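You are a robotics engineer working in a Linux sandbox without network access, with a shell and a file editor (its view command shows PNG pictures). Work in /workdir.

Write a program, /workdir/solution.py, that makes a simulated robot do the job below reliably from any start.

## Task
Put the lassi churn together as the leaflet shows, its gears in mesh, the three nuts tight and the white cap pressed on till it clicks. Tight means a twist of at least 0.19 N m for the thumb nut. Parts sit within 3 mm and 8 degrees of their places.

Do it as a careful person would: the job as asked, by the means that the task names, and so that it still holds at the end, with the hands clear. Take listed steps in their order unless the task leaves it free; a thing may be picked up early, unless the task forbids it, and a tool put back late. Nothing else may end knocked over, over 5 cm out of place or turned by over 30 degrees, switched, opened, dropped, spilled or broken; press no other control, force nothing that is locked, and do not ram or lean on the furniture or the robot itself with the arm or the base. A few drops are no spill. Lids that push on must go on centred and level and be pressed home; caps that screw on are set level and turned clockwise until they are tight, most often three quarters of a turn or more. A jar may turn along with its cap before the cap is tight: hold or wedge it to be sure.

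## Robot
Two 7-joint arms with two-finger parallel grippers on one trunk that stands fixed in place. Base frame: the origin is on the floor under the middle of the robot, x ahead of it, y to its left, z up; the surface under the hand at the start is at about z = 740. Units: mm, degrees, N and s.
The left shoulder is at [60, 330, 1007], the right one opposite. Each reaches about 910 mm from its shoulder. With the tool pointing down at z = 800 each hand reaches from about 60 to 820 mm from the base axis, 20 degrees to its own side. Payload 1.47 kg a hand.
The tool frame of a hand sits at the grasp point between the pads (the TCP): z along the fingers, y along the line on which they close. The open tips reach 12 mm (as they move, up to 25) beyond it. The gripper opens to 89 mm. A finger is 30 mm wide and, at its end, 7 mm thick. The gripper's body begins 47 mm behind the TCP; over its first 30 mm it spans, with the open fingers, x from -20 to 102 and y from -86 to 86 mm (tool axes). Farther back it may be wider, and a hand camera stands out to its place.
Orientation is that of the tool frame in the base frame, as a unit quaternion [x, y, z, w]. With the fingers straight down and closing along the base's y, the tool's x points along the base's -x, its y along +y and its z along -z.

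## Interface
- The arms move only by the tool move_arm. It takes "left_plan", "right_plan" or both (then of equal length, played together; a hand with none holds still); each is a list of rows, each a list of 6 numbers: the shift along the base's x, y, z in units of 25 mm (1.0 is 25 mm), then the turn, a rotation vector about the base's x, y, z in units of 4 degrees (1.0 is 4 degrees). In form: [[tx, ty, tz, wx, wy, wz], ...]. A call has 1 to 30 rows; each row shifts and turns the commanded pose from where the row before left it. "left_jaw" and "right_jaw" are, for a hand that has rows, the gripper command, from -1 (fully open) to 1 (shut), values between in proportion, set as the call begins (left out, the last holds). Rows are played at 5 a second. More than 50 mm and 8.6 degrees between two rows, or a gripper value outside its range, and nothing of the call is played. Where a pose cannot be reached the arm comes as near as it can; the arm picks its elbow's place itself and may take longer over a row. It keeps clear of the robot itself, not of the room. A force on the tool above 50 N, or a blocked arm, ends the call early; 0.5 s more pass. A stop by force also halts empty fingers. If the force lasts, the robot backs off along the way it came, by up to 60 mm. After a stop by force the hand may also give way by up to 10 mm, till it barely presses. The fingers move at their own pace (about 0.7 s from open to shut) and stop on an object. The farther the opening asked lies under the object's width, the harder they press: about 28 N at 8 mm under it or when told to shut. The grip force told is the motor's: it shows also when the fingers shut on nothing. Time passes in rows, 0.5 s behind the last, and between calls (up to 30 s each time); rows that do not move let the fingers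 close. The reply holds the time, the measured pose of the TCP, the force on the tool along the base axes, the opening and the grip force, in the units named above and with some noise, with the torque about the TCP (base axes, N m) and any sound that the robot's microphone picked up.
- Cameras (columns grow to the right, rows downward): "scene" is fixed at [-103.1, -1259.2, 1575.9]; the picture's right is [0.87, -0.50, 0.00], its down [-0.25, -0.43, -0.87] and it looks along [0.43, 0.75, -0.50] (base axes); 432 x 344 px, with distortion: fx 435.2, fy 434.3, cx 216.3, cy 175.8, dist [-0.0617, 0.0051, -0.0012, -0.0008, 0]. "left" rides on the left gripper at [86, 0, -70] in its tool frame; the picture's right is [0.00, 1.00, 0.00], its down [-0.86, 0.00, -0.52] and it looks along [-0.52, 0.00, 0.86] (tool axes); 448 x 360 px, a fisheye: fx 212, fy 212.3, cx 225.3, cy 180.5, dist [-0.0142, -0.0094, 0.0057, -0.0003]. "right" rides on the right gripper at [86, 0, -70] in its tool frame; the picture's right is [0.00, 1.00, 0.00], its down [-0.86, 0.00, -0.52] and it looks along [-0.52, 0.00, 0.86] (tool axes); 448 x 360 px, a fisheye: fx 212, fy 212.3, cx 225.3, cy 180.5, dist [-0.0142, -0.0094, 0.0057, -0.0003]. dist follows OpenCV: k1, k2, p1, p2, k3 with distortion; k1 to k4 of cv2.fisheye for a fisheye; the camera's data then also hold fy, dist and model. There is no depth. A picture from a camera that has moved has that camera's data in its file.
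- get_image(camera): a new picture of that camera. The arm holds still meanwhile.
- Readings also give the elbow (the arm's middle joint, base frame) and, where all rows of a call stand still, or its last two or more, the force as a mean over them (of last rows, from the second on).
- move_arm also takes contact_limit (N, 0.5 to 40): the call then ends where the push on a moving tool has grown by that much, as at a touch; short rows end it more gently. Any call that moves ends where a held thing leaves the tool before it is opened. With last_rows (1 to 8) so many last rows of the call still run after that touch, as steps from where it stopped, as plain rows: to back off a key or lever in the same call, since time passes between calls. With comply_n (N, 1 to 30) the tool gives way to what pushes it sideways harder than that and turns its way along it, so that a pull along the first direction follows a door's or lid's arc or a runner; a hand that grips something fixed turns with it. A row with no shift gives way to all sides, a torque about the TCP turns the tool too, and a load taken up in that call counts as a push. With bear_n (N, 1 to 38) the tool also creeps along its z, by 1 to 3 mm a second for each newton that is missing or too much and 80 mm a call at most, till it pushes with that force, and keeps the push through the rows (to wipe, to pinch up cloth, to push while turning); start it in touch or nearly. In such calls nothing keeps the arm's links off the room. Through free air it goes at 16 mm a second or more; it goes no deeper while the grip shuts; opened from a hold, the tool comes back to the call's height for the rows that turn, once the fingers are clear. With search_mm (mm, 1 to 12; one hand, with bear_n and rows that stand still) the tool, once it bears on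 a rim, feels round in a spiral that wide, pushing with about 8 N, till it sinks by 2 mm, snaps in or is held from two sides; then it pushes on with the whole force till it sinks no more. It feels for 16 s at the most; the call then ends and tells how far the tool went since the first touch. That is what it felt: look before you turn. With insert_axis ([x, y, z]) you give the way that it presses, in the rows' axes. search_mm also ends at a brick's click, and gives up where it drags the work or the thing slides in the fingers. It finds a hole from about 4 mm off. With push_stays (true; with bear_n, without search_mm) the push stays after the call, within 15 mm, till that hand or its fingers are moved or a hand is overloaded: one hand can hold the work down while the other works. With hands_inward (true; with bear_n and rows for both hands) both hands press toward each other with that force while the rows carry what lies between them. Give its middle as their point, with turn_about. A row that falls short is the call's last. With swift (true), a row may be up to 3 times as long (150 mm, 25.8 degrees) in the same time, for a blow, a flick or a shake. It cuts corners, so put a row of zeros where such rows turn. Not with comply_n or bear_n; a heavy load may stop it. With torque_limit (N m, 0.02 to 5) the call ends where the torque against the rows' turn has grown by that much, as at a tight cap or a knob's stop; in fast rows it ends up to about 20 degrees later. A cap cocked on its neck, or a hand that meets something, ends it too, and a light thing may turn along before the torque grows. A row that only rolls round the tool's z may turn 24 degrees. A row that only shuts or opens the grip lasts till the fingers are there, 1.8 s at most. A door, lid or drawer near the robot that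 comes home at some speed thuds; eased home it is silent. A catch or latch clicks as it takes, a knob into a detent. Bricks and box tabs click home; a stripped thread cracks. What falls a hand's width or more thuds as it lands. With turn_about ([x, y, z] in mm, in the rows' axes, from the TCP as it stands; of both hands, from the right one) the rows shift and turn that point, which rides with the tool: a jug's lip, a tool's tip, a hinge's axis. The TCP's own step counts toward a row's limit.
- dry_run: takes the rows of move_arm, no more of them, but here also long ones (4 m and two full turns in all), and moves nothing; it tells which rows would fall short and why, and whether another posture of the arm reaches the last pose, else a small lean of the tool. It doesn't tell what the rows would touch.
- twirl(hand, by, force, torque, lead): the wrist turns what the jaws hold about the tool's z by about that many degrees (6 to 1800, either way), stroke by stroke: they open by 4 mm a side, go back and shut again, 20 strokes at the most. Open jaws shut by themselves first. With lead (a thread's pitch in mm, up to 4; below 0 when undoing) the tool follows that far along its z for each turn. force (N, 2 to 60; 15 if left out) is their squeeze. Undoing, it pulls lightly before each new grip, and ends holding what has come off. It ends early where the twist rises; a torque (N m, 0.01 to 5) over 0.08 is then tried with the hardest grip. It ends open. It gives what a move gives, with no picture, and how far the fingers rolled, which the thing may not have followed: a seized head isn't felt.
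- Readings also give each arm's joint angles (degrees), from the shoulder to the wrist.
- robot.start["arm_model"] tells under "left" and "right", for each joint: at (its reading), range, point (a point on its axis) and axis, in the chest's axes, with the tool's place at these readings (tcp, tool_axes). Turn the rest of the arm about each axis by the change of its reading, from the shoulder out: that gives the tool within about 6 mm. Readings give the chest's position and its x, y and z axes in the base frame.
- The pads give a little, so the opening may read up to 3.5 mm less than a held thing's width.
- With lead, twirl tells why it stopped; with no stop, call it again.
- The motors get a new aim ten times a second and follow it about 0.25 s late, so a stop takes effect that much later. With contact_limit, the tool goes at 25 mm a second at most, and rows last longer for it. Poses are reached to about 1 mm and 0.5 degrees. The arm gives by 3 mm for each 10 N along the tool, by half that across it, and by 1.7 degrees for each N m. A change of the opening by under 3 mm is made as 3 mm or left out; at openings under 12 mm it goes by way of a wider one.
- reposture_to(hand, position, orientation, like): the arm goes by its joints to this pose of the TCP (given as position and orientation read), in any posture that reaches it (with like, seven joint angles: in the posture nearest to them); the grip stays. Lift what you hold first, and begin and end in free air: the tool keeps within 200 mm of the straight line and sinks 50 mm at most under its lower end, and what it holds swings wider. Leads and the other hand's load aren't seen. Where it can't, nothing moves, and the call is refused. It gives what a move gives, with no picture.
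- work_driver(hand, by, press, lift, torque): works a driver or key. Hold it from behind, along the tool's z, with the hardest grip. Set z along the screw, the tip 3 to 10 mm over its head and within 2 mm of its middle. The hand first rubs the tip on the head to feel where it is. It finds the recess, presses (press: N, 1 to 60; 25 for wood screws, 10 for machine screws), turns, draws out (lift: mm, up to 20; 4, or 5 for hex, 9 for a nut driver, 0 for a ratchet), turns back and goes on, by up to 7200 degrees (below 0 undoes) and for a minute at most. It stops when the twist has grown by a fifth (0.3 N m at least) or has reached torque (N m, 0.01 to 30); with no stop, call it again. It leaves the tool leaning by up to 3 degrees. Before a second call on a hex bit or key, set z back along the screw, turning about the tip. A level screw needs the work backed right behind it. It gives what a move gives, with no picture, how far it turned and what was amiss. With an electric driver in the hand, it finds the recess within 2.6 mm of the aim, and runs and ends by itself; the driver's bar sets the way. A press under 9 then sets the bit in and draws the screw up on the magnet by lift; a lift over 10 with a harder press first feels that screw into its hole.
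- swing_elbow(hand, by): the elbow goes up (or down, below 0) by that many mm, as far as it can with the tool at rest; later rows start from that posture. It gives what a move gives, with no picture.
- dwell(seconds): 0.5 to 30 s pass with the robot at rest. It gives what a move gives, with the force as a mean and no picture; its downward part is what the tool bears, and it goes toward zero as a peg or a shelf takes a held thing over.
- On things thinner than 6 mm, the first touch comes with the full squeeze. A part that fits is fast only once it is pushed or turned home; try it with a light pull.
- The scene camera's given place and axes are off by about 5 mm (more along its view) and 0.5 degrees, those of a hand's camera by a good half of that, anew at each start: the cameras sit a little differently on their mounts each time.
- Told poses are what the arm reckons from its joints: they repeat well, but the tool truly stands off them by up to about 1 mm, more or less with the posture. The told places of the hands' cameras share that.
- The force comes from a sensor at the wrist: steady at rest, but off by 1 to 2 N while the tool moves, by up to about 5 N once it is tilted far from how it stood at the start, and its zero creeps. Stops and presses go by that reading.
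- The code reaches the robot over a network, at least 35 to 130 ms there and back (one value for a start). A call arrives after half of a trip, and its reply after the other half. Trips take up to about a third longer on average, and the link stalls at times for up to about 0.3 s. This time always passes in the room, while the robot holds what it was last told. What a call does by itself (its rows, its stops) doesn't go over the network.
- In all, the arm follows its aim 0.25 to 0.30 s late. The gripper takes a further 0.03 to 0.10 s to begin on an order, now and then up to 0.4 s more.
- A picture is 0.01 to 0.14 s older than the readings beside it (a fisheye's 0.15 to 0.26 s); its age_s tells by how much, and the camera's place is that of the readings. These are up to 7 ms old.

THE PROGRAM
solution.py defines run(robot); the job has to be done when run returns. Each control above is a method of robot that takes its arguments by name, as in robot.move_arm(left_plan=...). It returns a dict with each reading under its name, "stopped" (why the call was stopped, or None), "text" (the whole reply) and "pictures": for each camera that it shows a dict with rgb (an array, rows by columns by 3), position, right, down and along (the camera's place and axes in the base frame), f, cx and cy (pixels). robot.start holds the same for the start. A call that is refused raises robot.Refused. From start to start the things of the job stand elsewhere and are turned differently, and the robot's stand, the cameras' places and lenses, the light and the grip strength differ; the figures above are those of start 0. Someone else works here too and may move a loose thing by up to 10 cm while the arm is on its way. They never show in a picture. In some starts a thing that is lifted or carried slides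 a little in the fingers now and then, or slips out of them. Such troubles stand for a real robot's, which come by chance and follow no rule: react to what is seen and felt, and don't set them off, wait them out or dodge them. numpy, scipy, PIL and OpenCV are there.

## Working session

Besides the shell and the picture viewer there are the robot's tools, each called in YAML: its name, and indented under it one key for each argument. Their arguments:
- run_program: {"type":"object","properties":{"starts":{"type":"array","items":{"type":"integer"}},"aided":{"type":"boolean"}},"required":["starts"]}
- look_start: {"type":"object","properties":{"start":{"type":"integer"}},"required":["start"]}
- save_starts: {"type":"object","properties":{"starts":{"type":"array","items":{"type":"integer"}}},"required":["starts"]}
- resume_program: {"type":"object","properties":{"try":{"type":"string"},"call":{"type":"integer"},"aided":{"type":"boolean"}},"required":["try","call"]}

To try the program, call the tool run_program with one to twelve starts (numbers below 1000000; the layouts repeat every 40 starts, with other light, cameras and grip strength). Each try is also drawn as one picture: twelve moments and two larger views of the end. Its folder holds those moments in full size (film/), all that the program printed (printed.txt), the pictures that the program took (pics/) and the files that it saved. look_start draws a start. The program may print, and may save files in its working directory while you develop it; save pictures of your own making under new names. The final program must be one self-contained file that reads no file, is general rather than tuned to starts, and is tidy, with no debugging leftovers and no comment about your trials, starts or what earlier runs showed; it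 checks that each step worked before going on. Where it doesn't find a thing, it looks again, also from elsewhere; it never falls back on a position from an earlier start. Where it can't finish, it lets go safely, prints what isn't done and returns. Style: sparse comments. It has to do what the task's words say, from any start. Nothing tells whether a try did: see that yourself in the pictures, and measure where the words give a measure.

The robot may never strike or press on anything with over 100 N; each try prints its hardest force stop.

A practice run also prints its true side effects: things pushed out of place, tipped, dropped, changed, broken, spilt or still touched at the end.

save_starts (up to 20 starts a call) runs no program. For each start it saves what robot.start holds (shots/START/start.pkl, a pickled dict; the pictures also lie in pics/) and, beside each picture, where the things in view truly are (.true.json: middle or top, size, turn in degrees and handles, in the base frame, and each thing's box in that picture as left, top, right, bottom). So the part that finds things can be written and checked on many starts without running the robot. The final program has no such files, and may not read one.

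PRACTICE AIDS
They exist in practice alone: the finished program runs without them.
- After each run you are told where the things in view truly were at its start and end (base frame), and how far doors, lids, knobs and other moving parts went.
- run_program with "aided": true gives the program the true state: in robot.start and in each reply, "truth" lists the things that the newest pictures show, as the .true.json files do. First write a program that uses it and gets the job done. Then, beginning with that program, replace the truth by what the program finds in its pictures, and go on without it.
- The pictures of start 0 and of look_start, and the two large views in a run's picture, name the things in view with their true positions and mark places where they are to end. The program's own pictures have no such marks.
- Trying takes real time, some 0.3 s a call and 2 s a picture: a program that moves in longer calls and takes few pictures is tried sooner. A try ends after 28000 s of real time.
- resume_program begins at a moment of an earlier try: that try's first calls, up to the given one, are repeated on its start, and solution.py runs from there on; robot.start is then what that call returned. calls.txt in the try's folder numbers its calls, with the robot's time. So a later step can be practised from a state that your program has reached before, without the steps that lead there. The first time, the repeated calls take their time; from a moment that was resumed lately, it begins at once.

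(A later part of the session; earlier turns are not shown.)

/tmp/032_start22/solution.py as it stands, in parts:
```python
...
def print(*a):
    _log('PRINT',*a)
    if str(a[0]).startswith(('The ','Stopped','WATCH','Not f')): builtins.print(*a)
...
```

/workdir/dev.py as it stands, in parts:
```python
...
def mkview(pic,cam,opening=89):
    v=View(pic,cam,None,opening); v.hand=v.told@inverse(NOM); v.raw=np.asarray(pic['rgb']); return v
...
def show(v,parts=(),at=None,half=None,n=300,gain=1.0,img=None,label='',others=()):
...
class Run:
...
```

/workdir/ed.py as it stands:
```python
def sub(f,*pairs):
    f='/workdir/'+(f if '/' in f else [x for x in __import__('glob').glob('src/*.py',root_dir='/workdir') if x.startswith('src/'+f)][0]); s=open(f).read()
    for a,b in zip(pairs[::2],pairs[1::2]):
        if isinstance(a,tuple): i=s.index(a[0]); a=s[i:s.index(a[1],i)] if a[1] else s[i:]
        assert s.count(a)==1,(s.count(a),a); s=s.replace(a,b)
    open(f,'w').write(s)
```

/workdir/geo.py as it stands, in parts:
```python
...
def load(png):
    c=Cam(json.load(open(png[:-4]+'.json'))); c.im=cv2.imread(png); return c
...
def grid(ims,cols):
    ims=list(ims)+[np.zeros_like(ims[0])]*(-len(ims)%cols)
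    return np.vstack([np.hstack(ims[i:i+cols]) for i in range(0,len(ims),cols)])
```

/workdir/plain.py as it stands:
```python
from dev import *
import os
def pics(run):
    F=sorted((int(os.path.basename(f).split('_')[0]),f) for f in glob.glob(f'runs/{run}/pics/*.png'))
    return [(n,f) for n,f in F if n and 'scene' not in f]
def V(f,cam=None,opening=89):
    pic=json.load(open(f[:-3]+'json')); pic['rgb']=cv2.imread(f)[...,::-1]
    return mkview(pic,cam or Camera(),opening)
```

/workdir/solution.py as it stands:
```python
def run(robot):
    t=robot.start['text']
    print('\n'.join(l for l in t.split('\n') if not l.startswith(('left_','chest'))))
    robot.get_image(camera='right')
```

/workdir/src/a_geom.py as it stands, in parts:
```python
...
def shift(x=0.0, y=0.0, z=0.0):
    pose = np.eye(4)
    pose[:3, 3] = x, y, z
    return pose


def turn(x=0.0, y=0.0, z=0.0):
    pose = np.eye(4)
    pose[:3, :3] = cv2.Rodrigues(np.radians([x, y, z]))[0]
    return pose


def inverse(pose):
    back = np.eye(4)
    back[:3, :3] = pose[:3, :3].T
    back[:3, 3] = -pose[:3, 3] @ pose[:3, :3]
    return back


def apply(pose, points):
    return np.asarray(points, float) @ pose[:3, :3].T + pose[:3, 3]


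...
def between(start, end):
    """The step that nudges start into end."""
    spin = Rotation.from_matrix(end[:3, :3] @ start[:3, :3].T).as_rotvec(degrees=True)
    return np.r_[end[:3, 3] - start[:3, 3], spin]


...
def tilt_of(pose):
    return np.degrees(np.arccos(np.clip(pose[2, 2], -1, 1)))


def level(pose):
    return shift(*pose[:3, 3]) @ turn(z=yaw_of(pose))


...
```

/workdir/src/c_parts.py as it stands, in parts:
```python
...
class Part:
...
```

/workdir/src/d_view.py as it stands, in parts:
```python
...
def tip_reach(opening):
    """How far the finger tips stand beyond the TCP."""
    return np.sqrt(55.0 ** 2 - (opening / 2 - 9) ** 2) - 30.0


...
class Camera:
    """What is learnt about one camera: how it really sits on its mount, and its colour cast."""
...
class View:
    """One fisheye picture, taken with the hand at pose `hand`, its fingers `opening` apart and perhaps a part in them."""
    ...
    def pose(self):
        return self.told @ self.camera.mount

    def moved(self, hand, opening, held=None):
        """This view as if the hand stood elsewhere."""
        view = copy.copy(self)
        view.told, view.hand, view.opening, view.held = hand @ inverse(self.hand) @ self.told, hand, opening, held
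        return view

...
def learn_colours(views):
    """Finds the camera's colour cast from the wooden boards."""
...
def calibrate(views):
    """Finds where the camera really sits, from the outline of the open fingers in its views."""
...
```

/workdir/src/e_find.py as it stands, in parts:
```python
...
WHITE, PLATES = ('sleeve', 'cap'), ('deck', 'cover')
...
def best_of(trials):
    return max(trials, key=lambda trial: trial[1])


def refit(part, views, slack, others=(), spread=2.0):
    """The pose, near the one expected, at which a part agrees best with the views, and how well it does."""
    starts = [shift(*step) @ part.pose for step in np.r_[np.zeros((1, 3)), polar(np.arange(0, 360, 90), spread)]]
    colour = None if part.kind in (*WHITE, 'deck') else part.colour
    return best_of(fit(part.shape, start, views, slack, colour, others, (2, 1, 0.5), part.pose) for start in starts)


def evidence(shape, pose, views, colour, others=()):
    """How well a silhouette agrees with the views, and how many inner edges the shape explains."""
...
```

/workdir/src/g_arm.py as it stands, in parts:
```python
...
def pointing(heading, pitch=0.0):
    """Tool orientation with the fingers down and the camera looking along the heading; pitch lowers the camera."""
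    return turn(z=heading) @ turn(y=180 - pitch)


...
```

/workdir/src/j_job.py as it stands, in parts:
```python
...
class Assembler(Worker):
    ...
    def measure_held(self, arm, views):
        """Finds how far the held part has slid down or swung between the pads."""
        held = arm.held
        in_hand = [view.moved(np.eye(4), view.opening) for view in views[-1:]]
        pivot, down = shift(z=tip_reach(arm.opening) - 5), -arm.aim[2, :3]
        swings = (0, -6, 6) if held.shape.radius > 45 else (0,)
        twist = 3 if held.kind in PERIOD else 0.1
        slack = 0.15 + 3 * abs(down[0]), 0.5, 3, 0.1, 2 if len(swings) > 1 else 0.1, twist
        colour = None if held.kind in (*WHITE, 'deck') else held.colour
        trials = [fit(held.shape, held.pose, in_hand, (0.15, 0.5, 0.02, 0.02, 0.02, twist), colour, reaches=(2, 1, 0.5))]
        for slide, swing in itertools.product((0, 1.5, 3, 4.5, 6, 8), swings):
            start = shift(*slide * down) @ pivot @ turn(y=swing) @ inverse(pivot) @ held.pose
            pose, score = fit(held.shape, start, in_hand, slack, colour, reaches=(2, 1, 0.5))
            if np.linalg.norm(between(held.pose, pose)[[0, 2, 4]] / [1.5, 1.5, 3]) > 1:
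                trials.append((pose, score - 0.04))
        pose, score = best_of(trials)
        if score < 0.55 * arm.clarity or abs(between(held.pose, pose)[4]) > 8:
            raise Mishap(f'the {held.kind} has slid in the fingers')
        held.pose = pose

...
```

```bash
cd /workdir && cp solution_038.py solution.py; for d in runs/031_start* runs/035_start* runs/037_start*; do echo "$d: $(awk '/======== star/{exit} /======== shaft/{f=1} f' $d/trace.txt | grep -E "measure_held =>|HELD shaft|take (left|right) shaft" | sed -E 's/ +/ /g; s/^ [0-9]+ [0-9]+ //; s/take (left|right) shaft.*hold/hold/; s/refit => HELD shaft//; s/ w8 o[0-9]+//' | tr '\n' '|' | cut -c1-260)"; done; echo; echo all changes; grep -h -E "measure_held =>|======== " runs/03[157]_start*/trace.txt | sed -E 's/ +/ /g' | python -c "
import sys,re
k=None
for l in sys.stdin:
    if '========' in l: k=l.split('======== ')[1].split(' real')[0]; continue
    v=[float(x) for x in re.search(r'd\[(.*?)\]',l).group(1).split()]
    if abs(v[0])>1 or abs(v[2])>1 or abs(v[4])>1: print(k,v)
"
```

```text
runs/031_start176: hold [ -0. 0. 102.8] h0 t0| [59] d[-0.2 0. -0. 0. 0. 0.1] s0.59|measure_held => d[-0. -0.1 3.7 0. 0.7 1. ]|
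runs/031_start179: hold [ -0. 0. 102.8] h0 t0| [59] d[-0.5 -0.3 0. -0. 0. 0.1] s0.62|measure_held => d[-0. 0.1 -0. -0. 0. -0.8]|
runs/031_start180: hold [ -1.3 0. 102.7] h180 t5| [86] d[-0.2 0.4 -0. -0. -0. 0.3] s0.62|measure_held => d[-0. 0.1 -0. -0. -0. 0.6]|
runs/031_start182: hold [ -0. -0. 102.8] h90 t0| [145] d[ 0.4 -0.2 -0. 0. 0. -0. ] s0.65|measure_held => d[-8.6 0.1 11.4 -0. -5.5 -0.2]|
runs/031_start183: hold [ -0. -0. 102.8] h90 t0| [59] d[-0.7 0.1 0. -0. 0. -0.5] s0.63|measure_held => d[ 0.1 0.1 0. 0. -0. -0.1]|
runs/031_start187: hold [ 0. 0. 102.8] h-90 t0| [83] d[ 0. 0.2 -0. 0. 0. -1.1] s0.53|measure_held => d[-0. -0.3 -0. 0. 0. -0.3]|
runs/031_start188: hold [ -0. -0. 102.8] h90 t0| [59] d[ 0.1 0.2 -0. 0. 0. -0.2] s0.68|measure_held => d[ 0. 0. 0. -0. 0. -0.3]|
runs/031_start189: hold [ -2.6 0. 102.5] h180 t10| [95] d[ 0.2 -0.4 0. 0. -0. 1.8] s0.54|measure_held => d[-0.7 0.4 4.6 -0. 1.7 0.8]|
runs/031_start190: hold [ -0. -0. 102.8] h90 t0| [59] d[-0.2 -0.4 -0. 0. 0. -0.4] s0.62|measure_held => d[-0.2 -0. -0. 0. 0. -0.1]|
runs/031_start191: hold [ -0. -0. 102.8] h90 t0| [59] d[-0. 0.3 0. 0. -0. -0. ] s0.60|measure_held => d[ 0.1 0.1 0. -0. -0. -0.3]|
runs/035_start178: hold [ -3.8 0. 102.3] h180 t15| [86] d[ 0.3 -0.3 -0. 0. 0. -0.7] s0.67|measure_held => d[-0.7 -0.1 2.3 0. 0.3 1.2]|
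runs/035_start184: hold [ 0. -0. 102.8] h180 t0| [83] d[-0.3 0.4 -0. 0. 0. 0.9] s0.56|measure_held => d[ 0. -0.3 0. 0. -0. 0.8]|
runs/035_start185: hold [ -4. 0. 102.8] h180 t0| [111] d[ 0. -0.6 0. 0. -0. 0.5] s0.63|measure_held => d[-0.1 -0.3 -0. 0. 0. -0.5]|
runs/035_start186: hold [ -1.3 0. 102.7] h180 t5| [112] d[ 0.5 1. -0. -0. 0. 0.4] s0.64|measure_held => d[-0.1 -0.2 -0. -0. 0. 0.7]|
runs/035_start194: hold [ -0. -0. 102.8] h90 t0| [59] d[ 0.3 -0.3 -0. 0. 0. 0.4] s0.63|measure_held => d[-0. -0.3 -0. -0. 0. 0.2]|
runs/035_start196: hold [ -0. -0. 102.8] h90 t0| [85] d[-0.7 -0.8 0. -0. 0. 0.1] s0.66|measure_held => d[ 0.1 0.5 0. 0. -0. 0.2]|
runs/035_start199: hold [ -0. 0. 102.8] h0 t0| [59] d[-0.3 0.1 0. 0. -0. 0.1] s0.63|measure_held => d[ 0. -0.3 0. 0. -0. 0.2]|
runs/035_start202: hold [ -0. -0. 102.8] h90 t0| [59] d[ 0.3 -0.1 -0. 0. 0. 0.1] s0.65|measure_held => d[ 0.1 -0.2 0. -0. -0. -0.4]|
runs/035_start205: hold [ -0. -0. 102.8] h90 t0| [86] d[-0.6 -0.2 0. 0. 0. -0.8] s0.64|measure_held => d[ 0. -0.1 0. 0. 0. -0.1]|
runs/035_start213: hold [ -0. 0. 102.8] h0 t0| [59] d[-0. -0.4 0. 0. 0. 0.7] s0.63|measure_held => d[ 0.1 -0.1 0. 0. -0. 1.5]|
runs/037_start200: hold [ -0. -0. 102.8] h90 t0| [59] d[-0.5 -0.2 -0. -0. 0. -1.1] s0.56|measure_held => d[-0.1 0.5 -0. 0. 0. 0.3]|
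runs/037_start203: hold [ -0. -0. 102.8] h90 t0| [85] d[-0.5 -0. -0. 0. 0. 0.3] s0.65|measure_held => d[ 0.1 0.1 0. 0. -0. 0.9]|
runs/037_start204: hold [ -1.3 0. 102.7] h180 t5| [112] d[-0.3 -0.2 0. 0. -0. -0.3] s0.59|measure_held => d[-0.1 -0.3 -0. -0. 0. -0.7]|
runs/037_start207: hold [ -0. -0. 102.8] h90 t0| [95] d[ 0.1 0.3 -0. -0. 0. 0.3] s0.67|measure_held => d[ 0. -0. 0. -0. 0. -0.1]|
runs/037_start210: hold [ -0. -0. 102.8] h90 t0| [121] d[ 0.2 -0.2 -0. 0. 0. -0.4] s0.68|measure_held => d[ 0. 0.4 0. 0. -0. -0.4]|
runs/037_start212: hold [ -0. 0. 102.8] h0 t0| [59] d[-0.2 -0.2 0. -0. 0. 0.2] s0.66|measure_held => d[ 0. -0.3 0. 0. 0. -0.6]|
runs/037_start215: hold [ -0. -0. 102.8] h90 t0| [86] d[-0.1 -0.1 -0. 0. 0. -0.1] s0.62|measure_held => d[ 0. -0.1 0. -0. -0. -0.6]|
runs/037_start221: hold [ 0. 5.2 102.4] h90 t20| [93] d[ 1.1 -0.8 0. 0. -0. 0.8] s0.64|measure_held => d[-2.5 -0.2 2.1 0. -0.1 1.1]|
runs/037_start233: hold [ -0. -0. 102.8] h90 t0| [59] d[ 0. -0.1 -0. -0. 0. 0.3] s0.69|measure_held => d[ 0.1 -0.2 0. 0. -0. -0.3]|
runs/037_start237: hold [ -0. -0. 102.8] h90 t0| [59] d[ 0.2 -0.2 -0. 0. 0. 0.2] s0.62|measure_held => d[-0.1 -0.2 -0. 0. 0. -0.2]|

all changes
shaft [-0.0, -0.1, 3.7, 0.0, 0.7, 1.0]
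small gear [-0.1, 1.3, -4.0, 0.0, 0.0, 0.0]
crank [-0.8, -0.1, 1.4, -0.0, 0.3, -0.3]
cover [-0.0, -0.8, 1.4, 0.0, 2.7, 4.9]
crank [1.2, -0.2, -1.2, 0.0, 1.7, 0.5]
shaft [-8.6, 0.1, 11.4, -0.0, -5.5, -0.2]
middle gear [-0.1, -0.9, -3.4, -0.0, 0.1, -0.0]
cover [0.1, 1.2, 3.0, -0.0, -1.1, 0.8]
crank [1.0, 1.4, 0.2, 0.0, 7.4, -0.6]
crank [-0.1, -0.9, 2.2, -0.0, 0.5, 0.1]
cap [-0.0, 0.1, -1.8, 0.0, -0.0, 0.0]
star [-0.1, 0.8, 7.5, 0.0, 0.0, -0.2]
nut [-0.1, -0.4, 3.0, -0.0, 0.0, -0.0]
crank [-0.0, -0.2, 2.0, -0.0, 0.5, 0.7]
cap [-0.0, 0.0, 2.0, -0.0, 0.0, 0.0]
middle gear [0.0, 1.0, 2.2, 0.0, 0.0, -0.7]
spacer [-1.1, 0.2, 1.2, 0.0, -0.0, -0.0]
shaft [-0.7, 0.4, 4.6, -0.0, 1.7, 0.8]
star [-0.1, 0.3, 4.1, 0.0, 0.0, 0.8]
spacer [-0.0, 0.1, -1.7, 0.0, -0.0, -0.0]
crank [0.7, 0.7, -0.3, 0.0, 4.8, -0.5]
crank [-1.1, -1.3, 1.5, -0.0, -0.3, 0.4]
shaft [-0.7, -0.1, 2.3, 0.0, 0.3, 1.2]
cover [-0.2, 0.1, -1.5, 0.0, 0.6, 0.2]
crank [-0.1, -0.5, -0.6, -0.0, 2.8, 0.3]
spacer [-0.0, -0.0, -1.6, 0.0, -0.0, -0.0]
cover [1.9, -0.9, 0.7, 0.1, 4.5, 0.6]
crank [0.8, -0.9, 1.8, -0.0, 3.7, -0.1]
crank [-1.1, -0.7, -3.1, -0.0, -1.8, 0.2]
cap [-0.0, 1.0, 1.7, 0.0, 0.0, 0.0]
star [-0.0, 0.5, 2.7, 0.0, 0.0, -0.6]
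cover [-1.1, -0.5, 1.3, -0.1, -5.5, -1.3]
cap [-0.0, -0.2, 1.9, -0.0, 0.0, 0.0]
star [-1.4, -0.5, 1.3, -0.0, 0.0, 0.0]
cap [-0.0, -0.0, 1.9, -0.0, 0.0, -0.0]
crank [-0.3, 1.2, 2.2, 0.0, -6.1, 0.6]
crank [-1.1, -0.2, 1.4, -0.0, 0.1, 0.2]
crank [0.2, -0.5, 1.6, -0.0, 0.2, -0.9]
small gear [-0.1, 0.6, -3.0, 0.0, 0.0, 0.5]
spacer [-0.9, -0.6, 1.5, -0.0, -0.0, -0.0]
cover [-0.0, -0.4, 0.8, 0.0, 3.7, 0.3]
crank [-1.2, -0.2, 1.3, -0.0, 0.9, -0.2]
crank [-0.0, 1.5, 0.6, 0.0, 3.3, -0.9]
deck [1.4, -0.5, 0.5, 0.1, 0.2, 0.4]
large gear [-0.1, -0.2, 5.4, -0.0, 0.0, 0.3]
cover [1.2, -0.3, 1.7, 0.0, -1.1, 0.1]
crank [-1.0, -2.4, 1.5, -0.1, -5.7, -2.2]
crank [0.5, -0.2, -1.1, 0.0, 1.8, -0.0]
middle gear [-0.1, 0.0, -2.0, 0.0, 0.1, 0.3]
cover [1.2, -0.0, 0.7, -0.1, 2.0, 2.0]
crank [-0.0, -0.2, 1.9, 0.0, 0.9, -0.3]
small gear [-0.1, 0.2, -3.0, -0.0, 0.0, -0.8]
star [-1.1, 0.5, 1.2, -0.0, 0.0, -0.1]
shaft [-2.5, -0.2, 2.1, 0.0, -0.1, 1.1]
star [-1.6, 0.0, 1.2, -0.0, 0.0, 0.3]
crank [-0.1, -0.5, -1.9, 0.0, 1.8, -0.1]
cap [-0.0, -0.2, 1.7, -0.0, 0.0, -0.0]
deck [1.0, -0.4, 2.1, 0.1, 0.9, -1.5]
deck [1.7, 0.6, 0.0, 0.2, -0.9, -1.1]
cover [-1.2, -0.2, -0.1, -0.0, -2.2, -0.4]
crank [0.5, -0.5, -1.7, -0.0, 0.8, -0.0]
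crank [0.8, 0.0, 0.2, -0.0, 3.8, 0.3]
cap [-0.0, 0.1, 1.6, -0.0, 0.0, 0.0]
```

```bash
cd /workdir && grep -n "^def \|^class " src/d_view.py src/e_find.py; sed -n '/^def fit(/,/^def [a-z_]*(/p' src/d_view.py src/e_find.py; sed -n '/^def refit(/,/^$/p' src/*.py; sed -n '/^def find_shaft(/,/^def [a-z_]*(/p' src/e_find.py;  sed -n '/^def find_fallen(/,/^def [a-z_]*(/p' src/e_find.py; cat exp/watch.py
```

```text
src/d_view.py:8:def tip_reach(opening):
src/d_view.py:13:def finger_boxes(opening):
src/d_view.py:22:def body_boxes(opening):
src/d_view.py:30:def screening_boxes(opening):
src/d_view.py:50:def shades(rgb):
src/d_view.py:55:def likeness(values, mean, spread):
src/d_view.py:59:class Camera:
src/d_view.py:67:class View:
src/d_view.py:180:def sample(image, pixels):
src/d_view.py:184:def learn_colours(views):
src/d_view.py:193:class Chart:
src/d_view.py:221:class Outline:
src/d_view.py:279:def fit(shape, pose, views, slack, colour=None, others=(), reaches=(3, 1.5, 0.7), expected=None):
src/d_view.py:297:def calibrate(views):
src/e_find.py:11:def stencil(chart, layer, outline, yaws, count=1, border=8.0, contrast=1.0):
src/e_find.py:29:def spots(kind, chart, views, heights, bare):
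src/e_find.py:46:def patch_rays(kind, view, point):
src/e_find.py:55:def middle_of_patch(kind, views, point):
src/e_find.py:69:def guesses(kind, views, middle):
src/e_find.py:94:def overlap(kind, pose, view):
src/e_find.py:105:def bore_shade(shape, pose, view):
src/e_find.py:117:def attitudes(kind):
src/e_find.py:133:def reversed_pose(kind, pose):
src/e_find.py:137:def best_of(trials):
src/e_find.py:141:def refit(part, views, slack, others=(), spread=2.0):
src/e_find.py:148:def evidence(shape, pose, views, colour, others=()):
src/e_find.py:157:def squared(kind, pose, views, turns, others=()):
src/e_find.py:176:def recognise(kind, views, point, ground):
src/e_find.py:216:def edge_scores(shape, pose, places, views, others):
src/e_find.py:231:def tiled(places, size):
src/e_find.py:236:def find_shaft(views, places, others):
src/e_find.py:255:def find_fallen(part, views, places, support, others):
src/e_find.py:278:def likelihood(kind, pose, views, others):
src/e_find.py:290:def find_plate(kind, chart, views, allowed, z):
src/e_find.py:307:def rocked(shape, pose, score, views):
src/e_find.py:319:def turned_by_ears(pose, views, turns):
src/e_find.py:329:def find_pot(chart, views, allowed):
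src/e_find.py:348:def find_boards(chart, views):
src/e_find.py:359:def facing(views, point, count):
def fit(shape, pose, views, slack, colour=None, others=(), reaches=(3, 1.5, 0.7), expected=None):
    """Refines a pose, kept near `expected` within the six deviations `slack`. Returns it and how well it agrees."""
    expected = pose if expected is None else expected
    stiffness = np.diag(1 / np.square(slack))
    outlines = []
    for reach in reaches:
        outlines = [o for o in (Outline(shape, pose, v, colour, others) for v in views) if len(o.points) > 10]
        for _ in range(3):
            normal, pull = stiffness.copy(), stiffness @ between(pose, expected)
            for outline in outlines:
                outline.match(pose, reach)
                slopes, miss = outline.equations(pose)
                normal += slopes[:, :6].T @ slopes[:, :6]
                pull += slopes[:, :6].T @ miss
            pose = nudged(pose, np.linalg.solve(normal, pull))
    return pose, float(np.concatenate([o.agreement(pose) for o in outlines]).mean()) if outlines else 0.0


def calibrate(views):
def refit(part, views, slack, others=(), spread=2.0):
    """The pose, near the one expected, at which a part agrees best with the views, and how well it does."""
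    starts = [shift(*step) @ part.pose for step in np.r_[np.zeros((1, 3)), polar(np.arange(0, 360, 90), spread)]]
    colour = None if part.kind in (*WHITE, 'deck') else part.colour
    return best_of(fit(part.shape, start, views, slack, colour, others, (2, 1, 0.5), part.pose) for start in starts)

def find_shaft(views, places, others):
    """Finds the shaft, lying or standing on one of these places, by its edges; returns its pose and how well it agrees."""
    shape, found, trials = SHAPES['shaft'], [], [(np.eye(4), 0.0)]
    poses = [turn(), turn(z=45)] + [turn(z=yaw) @ turn(y=LYING_SHAFT) for yaw in range(0, 180, 6)]
    poses = [shift(*-apply(pose, shape.middle)[:2], -apply(pose, shape.hull)[:, 2].min()) @ pose for pose in poses]
    for tile in tiled(places, 50):
        near = facing(views, tile.mean(axis=0), 3)
        for pose in poses:
            scores = edge_scores(shape, pose, tile, near, others)
            found.append((scores.max(), tile[np.argmax(scores)], pose, near))
    for _, place, pose, near in sorted(found, key=lambda entry: -entry[0])[:24]:
        for yaw, slide in itertools.product((0, 180), (-8, 0, 8)):
            trial, _ = fit(shape, shift(*place) @ turn(z=yaw) @ pose @ shift(z=slide), near, (4, 4, 1, 1.5, 1.5, 5), None, others)
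            bulk = apply(trial, shape.bulk[:60])
            grey = [(view.shows(bulk, others) * sample(view.mask(GREY), view.project(bulk[None]))).mean() for view in near]
            trials.append((trial, evidence(shape, trial, near, None, others) * np.clip(sum(sorted(grey)[-2:]) / 1.2, 0, 1)))
    return best_of(trials)


def find_fallen(part, views, places, support, others):
def find_fallen(part, views, places, support, others):
    """Finds by its edges a part that has come to rest over one of these places, on things whose heights `support` gives."""
    def set_on(places, attitude):
        attitude = shift(*-apply(attitude, shape.middle)) @ attitude
        feet = apply(attitude, shape.cloud[::1 + len(shape.cloud) // 200])
        return lifted(places, (support(places[:, None] + feet[:, :2]) - feet[:, 2]).max(axis=1)), attitude

    def settled(pose, slack):
        for reaches in (5, 2.5) if shape.radius > 40 else (2.5,), (2.5, 1.2, 0.7):
            pose, _ = fit(shape, pose, views, slack, None, others, reaches)
        return pose, likelihood(part.kind, pose, views, others)

    shape, found = part.shape, [(1.0, part.pose)] * part.sure
    for attitude, tile in itertools.product(attitudes(part.kind), tiled(places, max(50, 1.5 * shape.radius))):
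        middles, attitude = set_on(tile, attitude)
        scores = edge_scores(shape, attitude, middles, views, others[:part.kind not in PLATES])
        found.append((scores.max(), shift(*middles[np.argmax(scores)]) @ attitude))
    pose, score = best_of(settled(pose, (5, 5, 4, 8, 8, 8)) for _, pose in sorted(found, key=lambda entry: -entry[0])[:40])
    (middle,), attitude = set_on(apply(pose, shape.middle)[None, :2], level(pose))
    upright, agreement = settled(shift(*middle) @ attitude, (5, 5, 0.3, 0.1, 0.1, 8))
    return (upright, agreement) if agreement > 0.85 * score else (pose, score)


def likelihood(kind, pose, views, others):


_plain_run=run
class _TooLong(BaseException): pass
def run(robot):
    import threading,ctypes
    me=threading.get_ident()
    dog=threading.Timer(globals().get('LIMIT',9000),lambda:ctypes.pythonapi.PyThreadState_SetAsyncExc(ctypes.c_ulong(me),ctypes.py_object(_TooLong))); dog.daemon=True; dog.start()
    try: _plain_run(robot)
    except _TooLong: print('WATCHDOG')
    finally: dog.cancel()
```

```bash
cd /workdir && cat >> plain.py <<'E'
def plaincams(run):
    F=pics(run); cams={}
    for side in ('left','right'):
        cams[side]=Camera(); S=[V(f,cams[side]) for n,f in F if side in f][:6]; calibrate(S); learn_colours(S)
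    return cams
def PV(run,cams,n,opening=89,held=None):
    f=dict(pics(run))[n]; side='left' if 'left' in f else 'right'
    pic=json.load(open(f[:-3]+'json')); pic['rgb']=cv2.imread(f)[...,::-1]
    hand=mkview(pic,cams[side]).hand
    v=View(pic,cams[side],hand,opening,held); v.raw=pic['rgb']; v.n=v.name=n; return v
E
cat > t_held.py <<'E'
from plain import *
import os
cases=[]
for s,ns in ((273,(71,78,83)),(206,(104,111,116)),(214,(71,78,83))):
    run=f'038_start{s}'; cams=plaincams(run); nn=[n for n,f in pics(run)]
    a=max(n for n in nn if n<ns[1])
    held=Part('shaft',inverse(shift(z=102.8)@pointing(0)))
    v0=PV(run,cams,a,8.2,held).moved(np.eye(4),8.2)
    held.pose,cl=refit(held,[v0],(1.5,1.5,.1,.1,.1,2),spread=1)
    cases.append((run,held,cl,[PV(run,cams,n,8.2,held) for n in ns[1:]],v0))
for d in sorted(glob.glob('runs/03[157]_start*')):
    R=Run(d); ns=[n for n,(m,f) in R.meta.items() if m[4] and m[4][0]=='shaft']
    ns=ns[-2:]; vs=R[ns]; cases.append((d[5:],vs[0].held,.6,vs,None))
pickle.dump([(r,h.pose,c,vs,v0) for r,h,c,vs,v0 in cases],open('/tmp/held.pkl','wb')) if 0 else None
ims=[]
for run,held,cl,vs,v0 in cases:
    down=-vs[-1].hand[2,:3]; pivot=shift(z=tip_reach(8)-5); H=[v.moved(np.eye(4),v.opening) for v in vs]; line=f'{run} {cl:.2f}'
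    for name,U in (('a',H[:1]),('b',H[1:]),('ab',H)):
        p0,s0=fit(held.shape,held.pose,U,(0.15,0.5,0.02,0.02,0.02,3),None,reaches=(2,1,.5))
        T=[fit(held.shape,shift(*sl*down)@held.pose,U,(0.15+3*abs(down[0]),.5,3,.1,.1,3),None,reaches=(2,1,.5)) for sl in (0,1.5,3,4.5,6,8)]
        p1,s1=best_of(T)
        T=[fit(held.shape,shift(*sl*down)@pivot@turn(y=sw)@inverse(pivot)@held.pose,U,(0.15+3*abs(down[0]),.5,3,.1,2,3),None,reaches=(2,1,.5)) for sl in (0,1.5,3,4.5,6,8) for sw in (0,-6,6)]
        p2,s2=best_of(T); d1,d2=between(held.pose,p1),between(held.pose,p2)
        line+=f' | {name} {s0:.2f} sl {d1[2]:4.1f} {s1:.2f} sw {d2[2]:4.1f} {d2[4]:4.1f} {s2:.2f}'
        if name=='b' and (run[:3]=='038' or '182' in run):
            ims+=[show(H[0],[Part('shaft',p0)],half=55,n=380,gain=1.3,label=run),show(H[1],[],at=held.middle,half=55,n=380,gain=1.3),show(H[1],[Part('shaft',p0)],half=55,n=380,gain=1.3),show(H[1],[Part('shaft',p2)],at=held.middle,half=55,n=380,gain=1.3)]
    print(line,flush=True)
grid(ims,4)
E
time timeout 500 python t_held.py
```

```text
038_start273 0.64 | a 0.66 sl  0.1 0.66 sw  1.8  1.3 0.67 | b 0.61 sl  0.8 0.63 sw  1.7  0.8 0.63 | ab 0.62 sl  0.6 0.62 sw  2.3  1.6 0.66
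038_start206 0.59 | a 0.55 sl  0.1 0.55 sw  1.2  0.8 0.57 | b 0.50 sl  0.4 0.50 sw  2.7  1.9 0.53 | ab 0.52 sl  0.4 0.53 sw  1.8  1.3 0.54
038_start214 0.60 | a 0.57 sl -0.1 0.57 sw 12.1 -3.4 0.62 | b 0.49 sl  0.7 0.50 sw  2.3  1.6 0.53 | ab 0.53 sl  0.2 0.53 sw  2.6  2.0 0.58
031_start176 0.60 | a 0.49 sl  2.5 0.58 sw  2.6  0.1 0.61 | b 0.45 sl  2.9 0.53 sw  3.7  0.7 0.54 | ab 0.49 sl  2.7 0.55 sw  3.6  0.6 0.56
031_start179 0.60 | a 0.66 sl  0.2 0.66 sw  1.1  0.8 0.67 | b 0.66 sl -0.0 0.66 sw  1.3  1.3 0.68 | ab 0.66 sl  0.2 0.66 sw  1.3  1.0 0.67
031_start180 0.60 | a 0.69 sl  0.3 0.69 sw  0.6  0.2 0.69 | b 0.60 sl  0.4 0.61 sw -0.5 -0.3 0.61 | ab 0.65 sl  0.5 0.65 sw  0.9  0.2 0.65
031_start182 0.60 | a 0.57 sl -0.3 0.58 sw  2.3  1.9 0.60 | b 0.59 sl  0.6 0.61 sw 11.4 -5.6 0.67 | ab 0.57 sl  0.4 0.58 sw 11.6 -5.0 0.64
031_start183 0.60 | a 0.66 sl  0.6 0.66 sw  1.9  1.4 0.69 | b 0.52 sl  0.9 0.56 sw  1.5  0.5 0.56 | ab 0.57 sl  1.0 0.59 sw  2.2  1.6 0.60
031_start187 0.60 | a 0.64 sl  0.1 0.64 sw  1.4  1.2 0.65 | b 0.41 sl -0.1 0.41 sw  0.8  0.7 0.41 | ab 0.52 sl -0.1 0.52 sw  1.1  1.0 0.53
031_start188 0.60 | a 0.63 sl -0.2 0.64 sw  1.2  1.1 0.65 | b 0.55 sl  0.1 0.55 sw  2.4  1.7 0.59 | ab 0.59 sl -0.0 0.59 sw  2.0  1.5 0.61
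031_start189 0.60 | a 0.61 sl  2.8 0.65 sw  4.8  1.2 0.65 | b 0.51 sl  1.1 0.54 sw  4.6  1.7 0.57 | ab 0.56 sl  2.6 0.59 sw  5.2  1.7 0.61
031_start190 0.60 | a 0.62 sl -0.4 0.63 sw -0.1  0.3 0.63 | b 0.64 sl -1.3 0.69 sw -0.5  0.7 0.69 | ab 0.63 sl -0.7 0.64 sw  0.2  1.1 0.65
031_start191 0.60 | a 0.66 sl  0.0 0.66 sw  0.5  0.3 0.66 | b 0.53 sl  0.3 0.54 sw  1.8  1.2 0.56 | ab 0.59 sl  0.2 0.59 sw  1.3  0.9 0.62
035_start178 0.60 | a 0.68 sl  1.6 0.72 sw  2.8  0.4 0.72 | b 0.67 sl  1.8 0.73 sw  2.3  0.2 0.73 | ab 0.69 sl  1.7 0.72 sw  3.6  0.6 0.72
035_start184 0.60 | a 0.59 sl -0.8 0.60 sw  0.9  1.9 0.63 | b 0.53 sl  0.3 0.53 sw  0.7  0.4 0.54 | ab 0.54 sl  0.2 0.54 sw  1.0  0.8 0.54
035_start185 0.60 | a 0.48 sl -0.1 0.48 sw -0.9 -0.6 0.48 | b 0.60 sl -0.2 0.60 sw -0.7 -0.4 0.60 | ab 0.54 sl -0.2 0.54 sw -0.6 -0.4 0.54
035_start186 0.60 | a 0.57 sl  0.6 0.59 sw  8.8 -6.0 0.60 | b 0.58 sl -0.4 0.60 sw -1.6 -0.8 0.62 | ab 0.56 sl  0.5 0.57 sw  0.3  0.0 0.57
035_start194 0.60 | a 0.61 sl  0.5 0.61 sw  1.4  0.7 0.62 | b 0.50 sl -0.1 0.50 sw  0.1  0.2 0.50 | ab 0.53 sl  0.2 0.53 sw  0.6  0.4 0.53
035_start196 0.60 | a 0.49 sl  0.7 0.52 sw  1.3  0.5 0.52 | b 0.57 sl  0.7 0.58 sw  1.8  1.0 0.59 | ab 0.54 sl  0.7 0.55 sw  1.6  0.8 0.55
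035_start199 0.60 | a 0.70 sl  0.4 0.70 sw  1.0  0.4 0.70 | b 0.62 sl  0.7 0.63 sw  1.2  0.3 0.63 | ab 0.64 sl  0.6 0.65 sw  0.8  0.2 0.65
035_start202 0.60 | a 0.66 sl  0.2 0.67 sw  1.7  1.2 0.68 | b 0.56 sl  0.7 0.57 sw  1.9  1.4 0.59 | ab 0.61 sl  0.6 0.62 sw  2.0  1.4 0.64
035_start205 0.60 | a 0.66 sl  0.3 0.66 sw  1.2  0.6 0.66 | b 0.54 sl  1.0 0.55 sw 10.5 -7.2 0.56 | ab 0.59 sl  0.6 0.60 sw  1.8  1.2 0.61
035_start213 0.60 | a 0.66 sl -0.1 0.66 sw -0.1  0.0 0.66 | b 0.57 sl  0.9 0.59 sw  1.8  0.8 0.60 | ab 0.61 sl  0.5 0.61 sw  1.1  0.5 0.62
037_start200 0.60 | a 0.57 sl  0.3 0.57 sw  1.3  1.0 0.58 | b 0.50 sl -0.2 0.50 sw -0.1  0.1 0.50 | ab 0.52 sl  0.0 0.52 sw  0.7  0.6 0.52
037_start203 0.60 | a 0.58 sl  0.4 0.59 sw  1.8  1.1 0.61 | b 0.53 sl  0.7 0.53 sw  2.8  1.7 0.57 | ab 0.55 sl  0.4 0.56 sw  2.2  1.4 0.58
037_start204 0.60 | a 0.53 sl -0.1 0.54 sw  0.5  0.3 0.54 | b 0.58 sl  0.4 0.59 sw  1.4  0.6 0.59 | ab 0.56 sl  0.2 0.56 sw  1.2  0.5 0.56
037_start207 0.60 | a 0.55 sl -0.8 0.58 sw -1.9 -0.8 0.58 | b 0.57 sl  0.2 0.58 sw  0.8  0.7 0.59 | ab 0.56 sl -0.5 0.56 sw  0.3  0.6 0.57
037_start210 0.60 | a 0.69 sl -0.3 0.70 sw  0.8  0.9 0.71 | b 0.58 sl  0.2 0.58 sw  0.7  0.4 0.59 | ab 0.64 sl  0.0 0.64 sw  1.1  0.9 0.64
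037_start212 0.60 | a 0.71 sl -0.3 0.71 sw  0.6  0.7 0.72 | b 0.60 sl  0.4 0.61 sw  1.7  1.4 0.62 | ab 0.65 sl -0.1 0.65 sw  1.2  1.1 0.67
037_start215 0.60 | a 0.63 sl -0.6 0.67 sw -0.0  0.4 0.65 | b 0.51 sl  0.2 0.51 sw  1.0  1.0 0.52 | ab 0.58 sl -0.4 0.59 sw  1.0  1.1 0.59
037_start221 0.60 | a 0.62 sl  1.9 0.68 sw  3.7  0.6 0.69 | b 0.53 sl  2.7 0.69 sw  2.1 -0.1 0.69 | ab 0.59 sl  2.7 0.68 sw  3.3  0.2 0.68
037_start233 0.60 | a 0.54 sl -0.1 0.55 sw  0.3  0.3 0.55 | b 0.65 sl  0.7 0.66 sw  2.0  1.0 0.67 | ab 0.59 sl  0.4 0.59 sw  0.9  0.5 0.59
037_start237 0.60 | a 0.61 sl -0.2 0.61 sw 11.2 -4.3 0.64 | b 0.55 sl -0.2 0.55 sw -0.0  0.1 0.55 | ab 0.59 sl  0.0 0.60 sw  0.8  0.8 0.60
real	0m58.433s
user	0m56.899s
sys	0m1.013s
```

View /workdir/v/a.jpg

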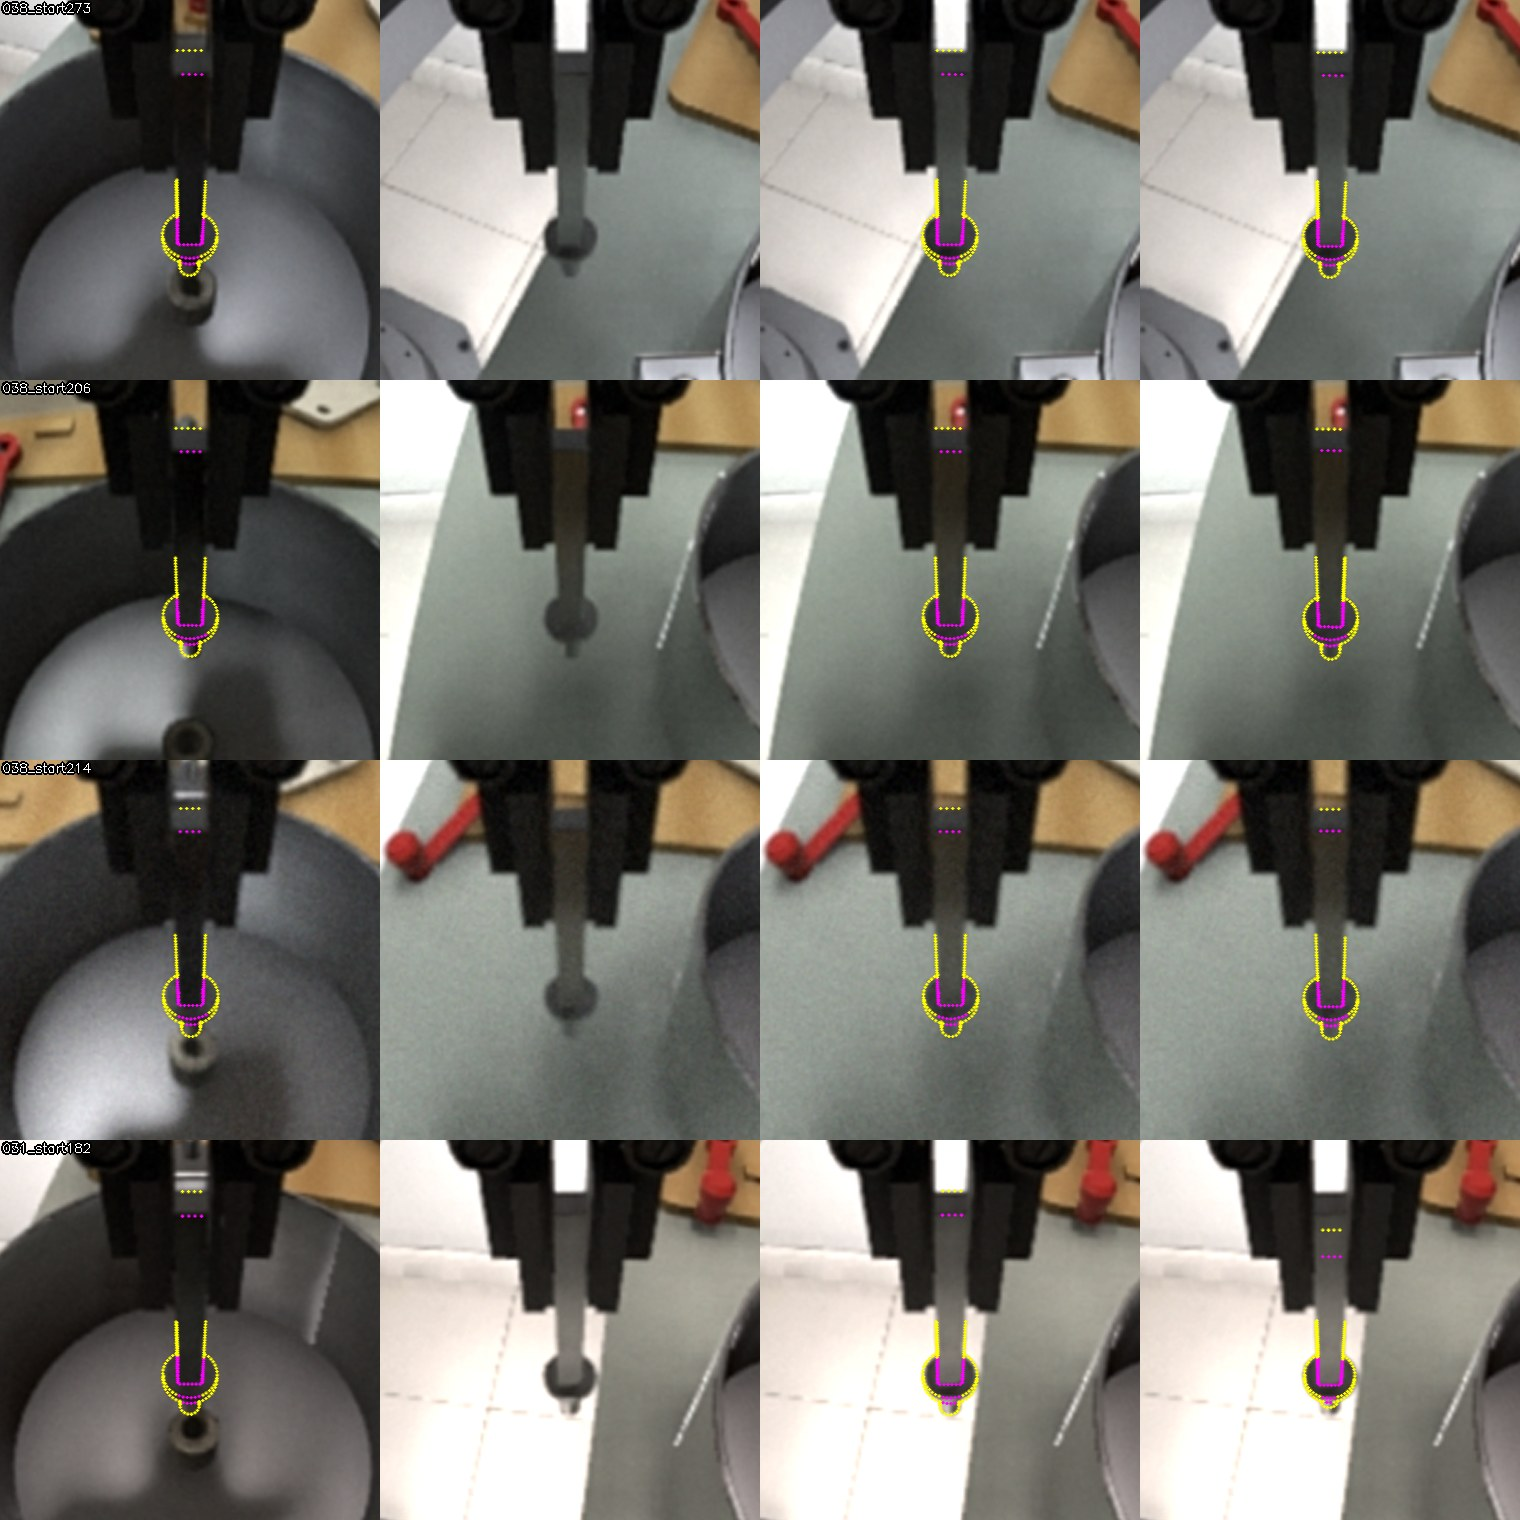

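```bash
cd /workdir && cat > t_stand.py <<'E'
from plain import *
for s,c,yaw,ns in ((273,(503,64),24,[(92,),(120,123),(144,147),(150,154),(165,169),(173,177),(206,209)]),(206,(493,138),-88,[(125,),(152,155),(176,180),(183,186),(197,201),(230,233),(275,279)])):
    run=f'038_start{s}'; cams=plaincams(run)
    pot=Part('pot',shift(*c,740)@turn(z=yaw))
    for g in ns:
        vs=[PV(run,cams,n,17 if len(g)==1 else 89) for n in g]
        if len(g)>1: pot.pose,sp=refit(pot,vs,(2,2,.7,.1,.1,2),(),3); pot.pose=shift(z=740-pot.pose[2,3])@level(pot.pose)
        sh=Part('shaft',pot.pose@shift(z=5.7))
        p,sc=refit(sh,vs,(1,1,.1,2,2,1) if len(g)==1 else (.5,.5,.05,2,2,1),[pot])
        print(s,g,f'{sc:.2f}',between(sh.pose,p),f'ev {evidence(sh.shape,p,vs,None,[pot]):.2f}')
E
timeout 300 python t_stand.py; echo; grep -h -E "refit => shaft|======== " runs/03[157]_start*/trace.txt | sed -E 's/ +/ /g' | python -c "
import sys,re,collections
k=None; D=collections.defaultdict(list); n=0
for l in sys.stdin:
    if '========' in l:
        k=l.split('======== ')[1].split(' real')[0]
        if k=='shaft': n=0
        n+=1; continue
    D[k,n,l.count(',')].append(float(re.search(r' s(\d\.\d+)',l).group(1)))
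for k,v in D.items(): print(k,len(v),sorted(v)[:8])
"; sed -n '/^def evidence(/,/^$/p' src/e_find.py
```

```text
273 (92,) 0.43 [ 2.19 -0.37 -0.    2.25 -2.45  1.2 ] ev 0.50
273 (120, 123) 0.28 [-0.12 -0.64 -0.   -0.98  0.53  0.76] ev 0.31
273 (144, 147) 0.25 [-0.18  0.75 -0.    0.84  2.72  0.44] ev 0.29
273 (150, 154) 0.43 [ 0.81  0.21  0.    2.03 -2.51  1.2 ] ev 0.47
273 (165, 169) 0.32 [ 0.11 -0.3   0.   -0.55 -0.94 -0.25] ev 0.36
273 (173, 177) 0.32 [ 0.5   0.44 -0.01  0.35 -2.04  2.28] ev 0.37
273 (206, 209) 0.24 [-0.    0.42 -0.    1.23  2.25  0.28] ev 0.27
206 (125,) 0.55 [ 0.47 -1.95 -0.01 -0.5   0.71 -0.4 ] ev 0.65
206 (152, 155) 0.27 [ 0.86  0.3  -0.   -1.41  0.86 -0.46] ev 0.31
206 (176, 180) 0.28 [ 0.05  0.26 -0.   -1.8   0.77  0.56] ev 0.33
206 (183, 186) 0.53 [-0.13 -0.31 -0.   -1.27 -1.57 -1.75] ev 0.62
206 (197, 201) 0.27 [-0.28 -0.01 -0.    0.01  1.85 -0.27] ev 0.32
206 (230, 233) 0.33 [ 0.58 -0.33 -0.01  0.72  3.05 -0.08] ev 0.36
206 (275, 279) 0.23 [ 0.19 -0.05  0.   -2.49 -1.39 -0.46] ev 0.25

('shaft', 1, 1) 90 [0.45, 0.52, 0.52, 0.52, 0.54, 0.57, 0.57, 0.57]
('shaft', 1, 0) 60 [0.34, 0.36, 0.44, 0.48, 0.5, 0.51, 0.51, 0.52]
('star', 2, 1) 31 [0.43, 0.47, 0.48, 0.49, 0.49, 0.5, 0.52, 0.53]
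('sleeve', 3, 1) 30 [0.46, 0.48, 0.49, 0.49, 0.5, 0.51, 0.52, 0.53]
('star', 4, 1) 30 [0.47, 0.47, 0.48, 0.48, 0.49, 0.5, 0.52, 0.52]
('deck', 5, 1) 31 [0.41, 0.48, 0.48, 0.48, 0.49, 0.5, 0.51, 0.51]
def evidence(shape, pose, views, colour, others=()):
    """How well a silhouette agrees with the views, and how many inner edges the shape explains."""
    outlines = [o for o in (Outline(shape, pose, view, colour, others) for view in views) if len(o.points) > 10]
    if not outlines:
        return 0.0
    agreement, inner = np.concatenate([o.agreement(pose) for o in outlines]), np.concatenate([o.sides == 0 for o in outlines])
    return float((agreement - 0.17 * inner).sum() / ((~inner).sum() + 5))
```

```bash
cd /workdir && python - <<'E'
from ed import sub
sub('j_', "swings = (0, -6, 6) if held.shape.radius > 45 else (0,)", "swings = (0, -6, 6) if held.kind in (*PLATES, 'crank') else (0,)")
E
python - <<'E'
from dev import *
print([k for k,s in SHAPES.items() if s.radius>45], PLATES)
E
sed -n '/^def edge_scores(/,/^def tiled/p' src/e_find.py; sed -n 1,10p src/e_find.py
cat > t_lean.py <<'E'
from plain import *
def find_leaning(pot, views):
    shape = SHAPES['shaft']
    starts = [pot.pose @ turn(z=yaw) @ shift(z=24) @ turn(y=51) for yaw in range(0, 360, 3)]
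    starts.sort(key=lambda start: -evidence(shape, start, views, None, [pot]))
    poses = [fit(shape, start, views, (2, 2, 2, 2, 2, 2), None, [pot])[0] for start in starts[:12]]
    return best_of((pose, evidence(shape, pose, views, None, [pot])) for pose in poses)
ims=[]
for s,c,yaw,true,ns in ((273,(503,64),24,(483,95,794),[(120,123),(140,144),(147,150),(154,157),(165,169),(173,177),(206,209)]),(206,(493,138),-88,(489,175,794),[(76,79),(152,155),(172,176),(180,183),(186,189),(197,201),(230,233),(275,279)])):
    run=f'038_start{s}'; cams=plaincams(run)
    pot=Part('pot',shift(*c,740)@turn(z=yaw))
    for g in ns:
        vs=[PV(run,cams,n,89) for n in g]
        pot.pose,sp=refit(pot,vs,(2,2,.7,.1,.1,2),(),3); pot.pose=shift(z=740-pot.pose[2,3])@level(pot.pose)
        t=time.time(); p,sc=find_leaning(pot,vs)
        print(s,g,f'{sc:.2f} tilt {tilt_of(p):.0f}',apply(p,SHAPES['shaft'].middle)-true,(inverse(pot.pose)@p)[:3,3],f'{time.time()-t:.1f}s')
        ims.append(show(vs[-1],[Part('shaft',p)],half=60,n=320,gain=1.3,label=f'{s} {g}',others=[pot]))
grid(ims,5)
E
timeout 400 python t_lean.py
```

```text
['pot', 'shaft', 'deck', 'cover', 'crank', 'gear board', 'deck board'] ('deck', 'cover')
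def edge_scores(shape, pose, places, views, others):
    """For a shape in this attitude on each of some neighbouring places, how much of its outline lies along edges."""
    total, count, typical = np.zeros(len(places)), 5, shift(*places.mean(axis=0)) @ pose
    for view in views:
        outline = Outline(shape, typical, view, None, others)
        points, directions = outline.points[::3], outline.directions[::3]
        run = view.project(apply(typical, points + directions)) - view.project(apply(typical, points))
        pixels = view.project(places[:, None] + apply(pose, np.r_[shape.bulk[:10], points]))
        x, y = np.moveaxis(np.int32(np.clip(pixels + 0.5, 0, np.array(view.rgb.shape[1::-1]) - 1)), 2, 0)
        edges = view.creases[np.int32(np.round(bearing(run.T) / 22.5)) % 8, y[:, 10:], x[:, 10:]].sum(axis=1)
        total += edges * (1 - view.masks['wood'][y[:, :10], x[:, :10]].mean(axis=1))
        count += len(points) / np.sqrt(outline.share + 1e-3)
    return total / count


def tiled(places, size):
# ---------------------------------------------------------------- finding things

# Radius of the patch of colour that a part makes on a chart.
PATCH = {'star': 26, 'sleeve': 11, 'cap': 9, 'small gear': 16, 'middle gear': 19, 'large gear': 28, 'spacer': 8, 'nut': 12}
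WHITE, PLATES = ('sleeve', 'cap'), ('deck', 'cover')
FAINT = 'shaft', 'star', *WHITE, *PLATES  # their colours do not stand out in the pot or on the deck
PLATE_SLACK = 4, 4, 4, 5, 5, 3
GREY = 'table steel white cream glass black'


273 (120, 123) 0.69 tilt 54 [-0.05  0.59  0.22] [-0.55 -2.36 25.73] 1.6s
273 (140, 144) 0.80 tilt 54 [ 0.04  1.26 -0.02] [-0.07 -1.81 25.18] 1.5s
273 (147, 150) 0.70 tilt 55 [ 0.17  1.28 -0.15] [ 0.2  -1.76 25.6 ] 1.5s
273 (154, 157) 0.69 tilt 54 [0.02 1.51 0.02] [ 0.27 -1.63 25.51] 1.5s
273 (165, 169) 0.81 tilt 54 [-1.6   1.21  0.14] [-0.22 -2.86 25.62] 1.6s
273 (173, 177) 0.82 tilt 54 [-2.26  2.23 -0.23] [-0.07 -0.85 24.66] 1.6s
273 (206, 209) 0.69 tilt 56 [-0.29  1.14 -1.07] [-0.45 -2.38 25.52] 1.6s
206 (76, 79) 0.24 tilt 52 [-30.48 -17.31   1.87] [ 0.15  0.75 25.53] 1.6s
206 (152, 155) 0.49 tilt 54 [ 4.91  0.87 -0.12] [ 2.4   0.73 25.05] 1.5s
206 (172, 176) 0.48 tilt 54 [4.79 1.3  0.84] [ 1.77 -0.1  25.9 ] 1.7s
206 (180, 183) 0.50 tilt 53 [5.4 1.6 0.4] [ 0.46 -0.26 24.93] 1.6s
206 (186, 189) 0.54 tilt 50 [ 3.08 -0.13  5.02] [ 1.01  0.55 27.6 ] 1.5s
206 (197, 201) 0.50 tilt 56 [ 2.25  2.63 -1.04] [ 3.32 -0.66 25.4 ] 1.6s
206 (230, 233) 0.44 tilt 56 [ 4.19  2.32 -2.73] [ 2.25 -0.79 23.63] 1.6s
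206 (275, 279) 0.43 tilt 54 [-0.9   2.53  0.21] [ 1.91  0.57 25.51] 1.6s
```

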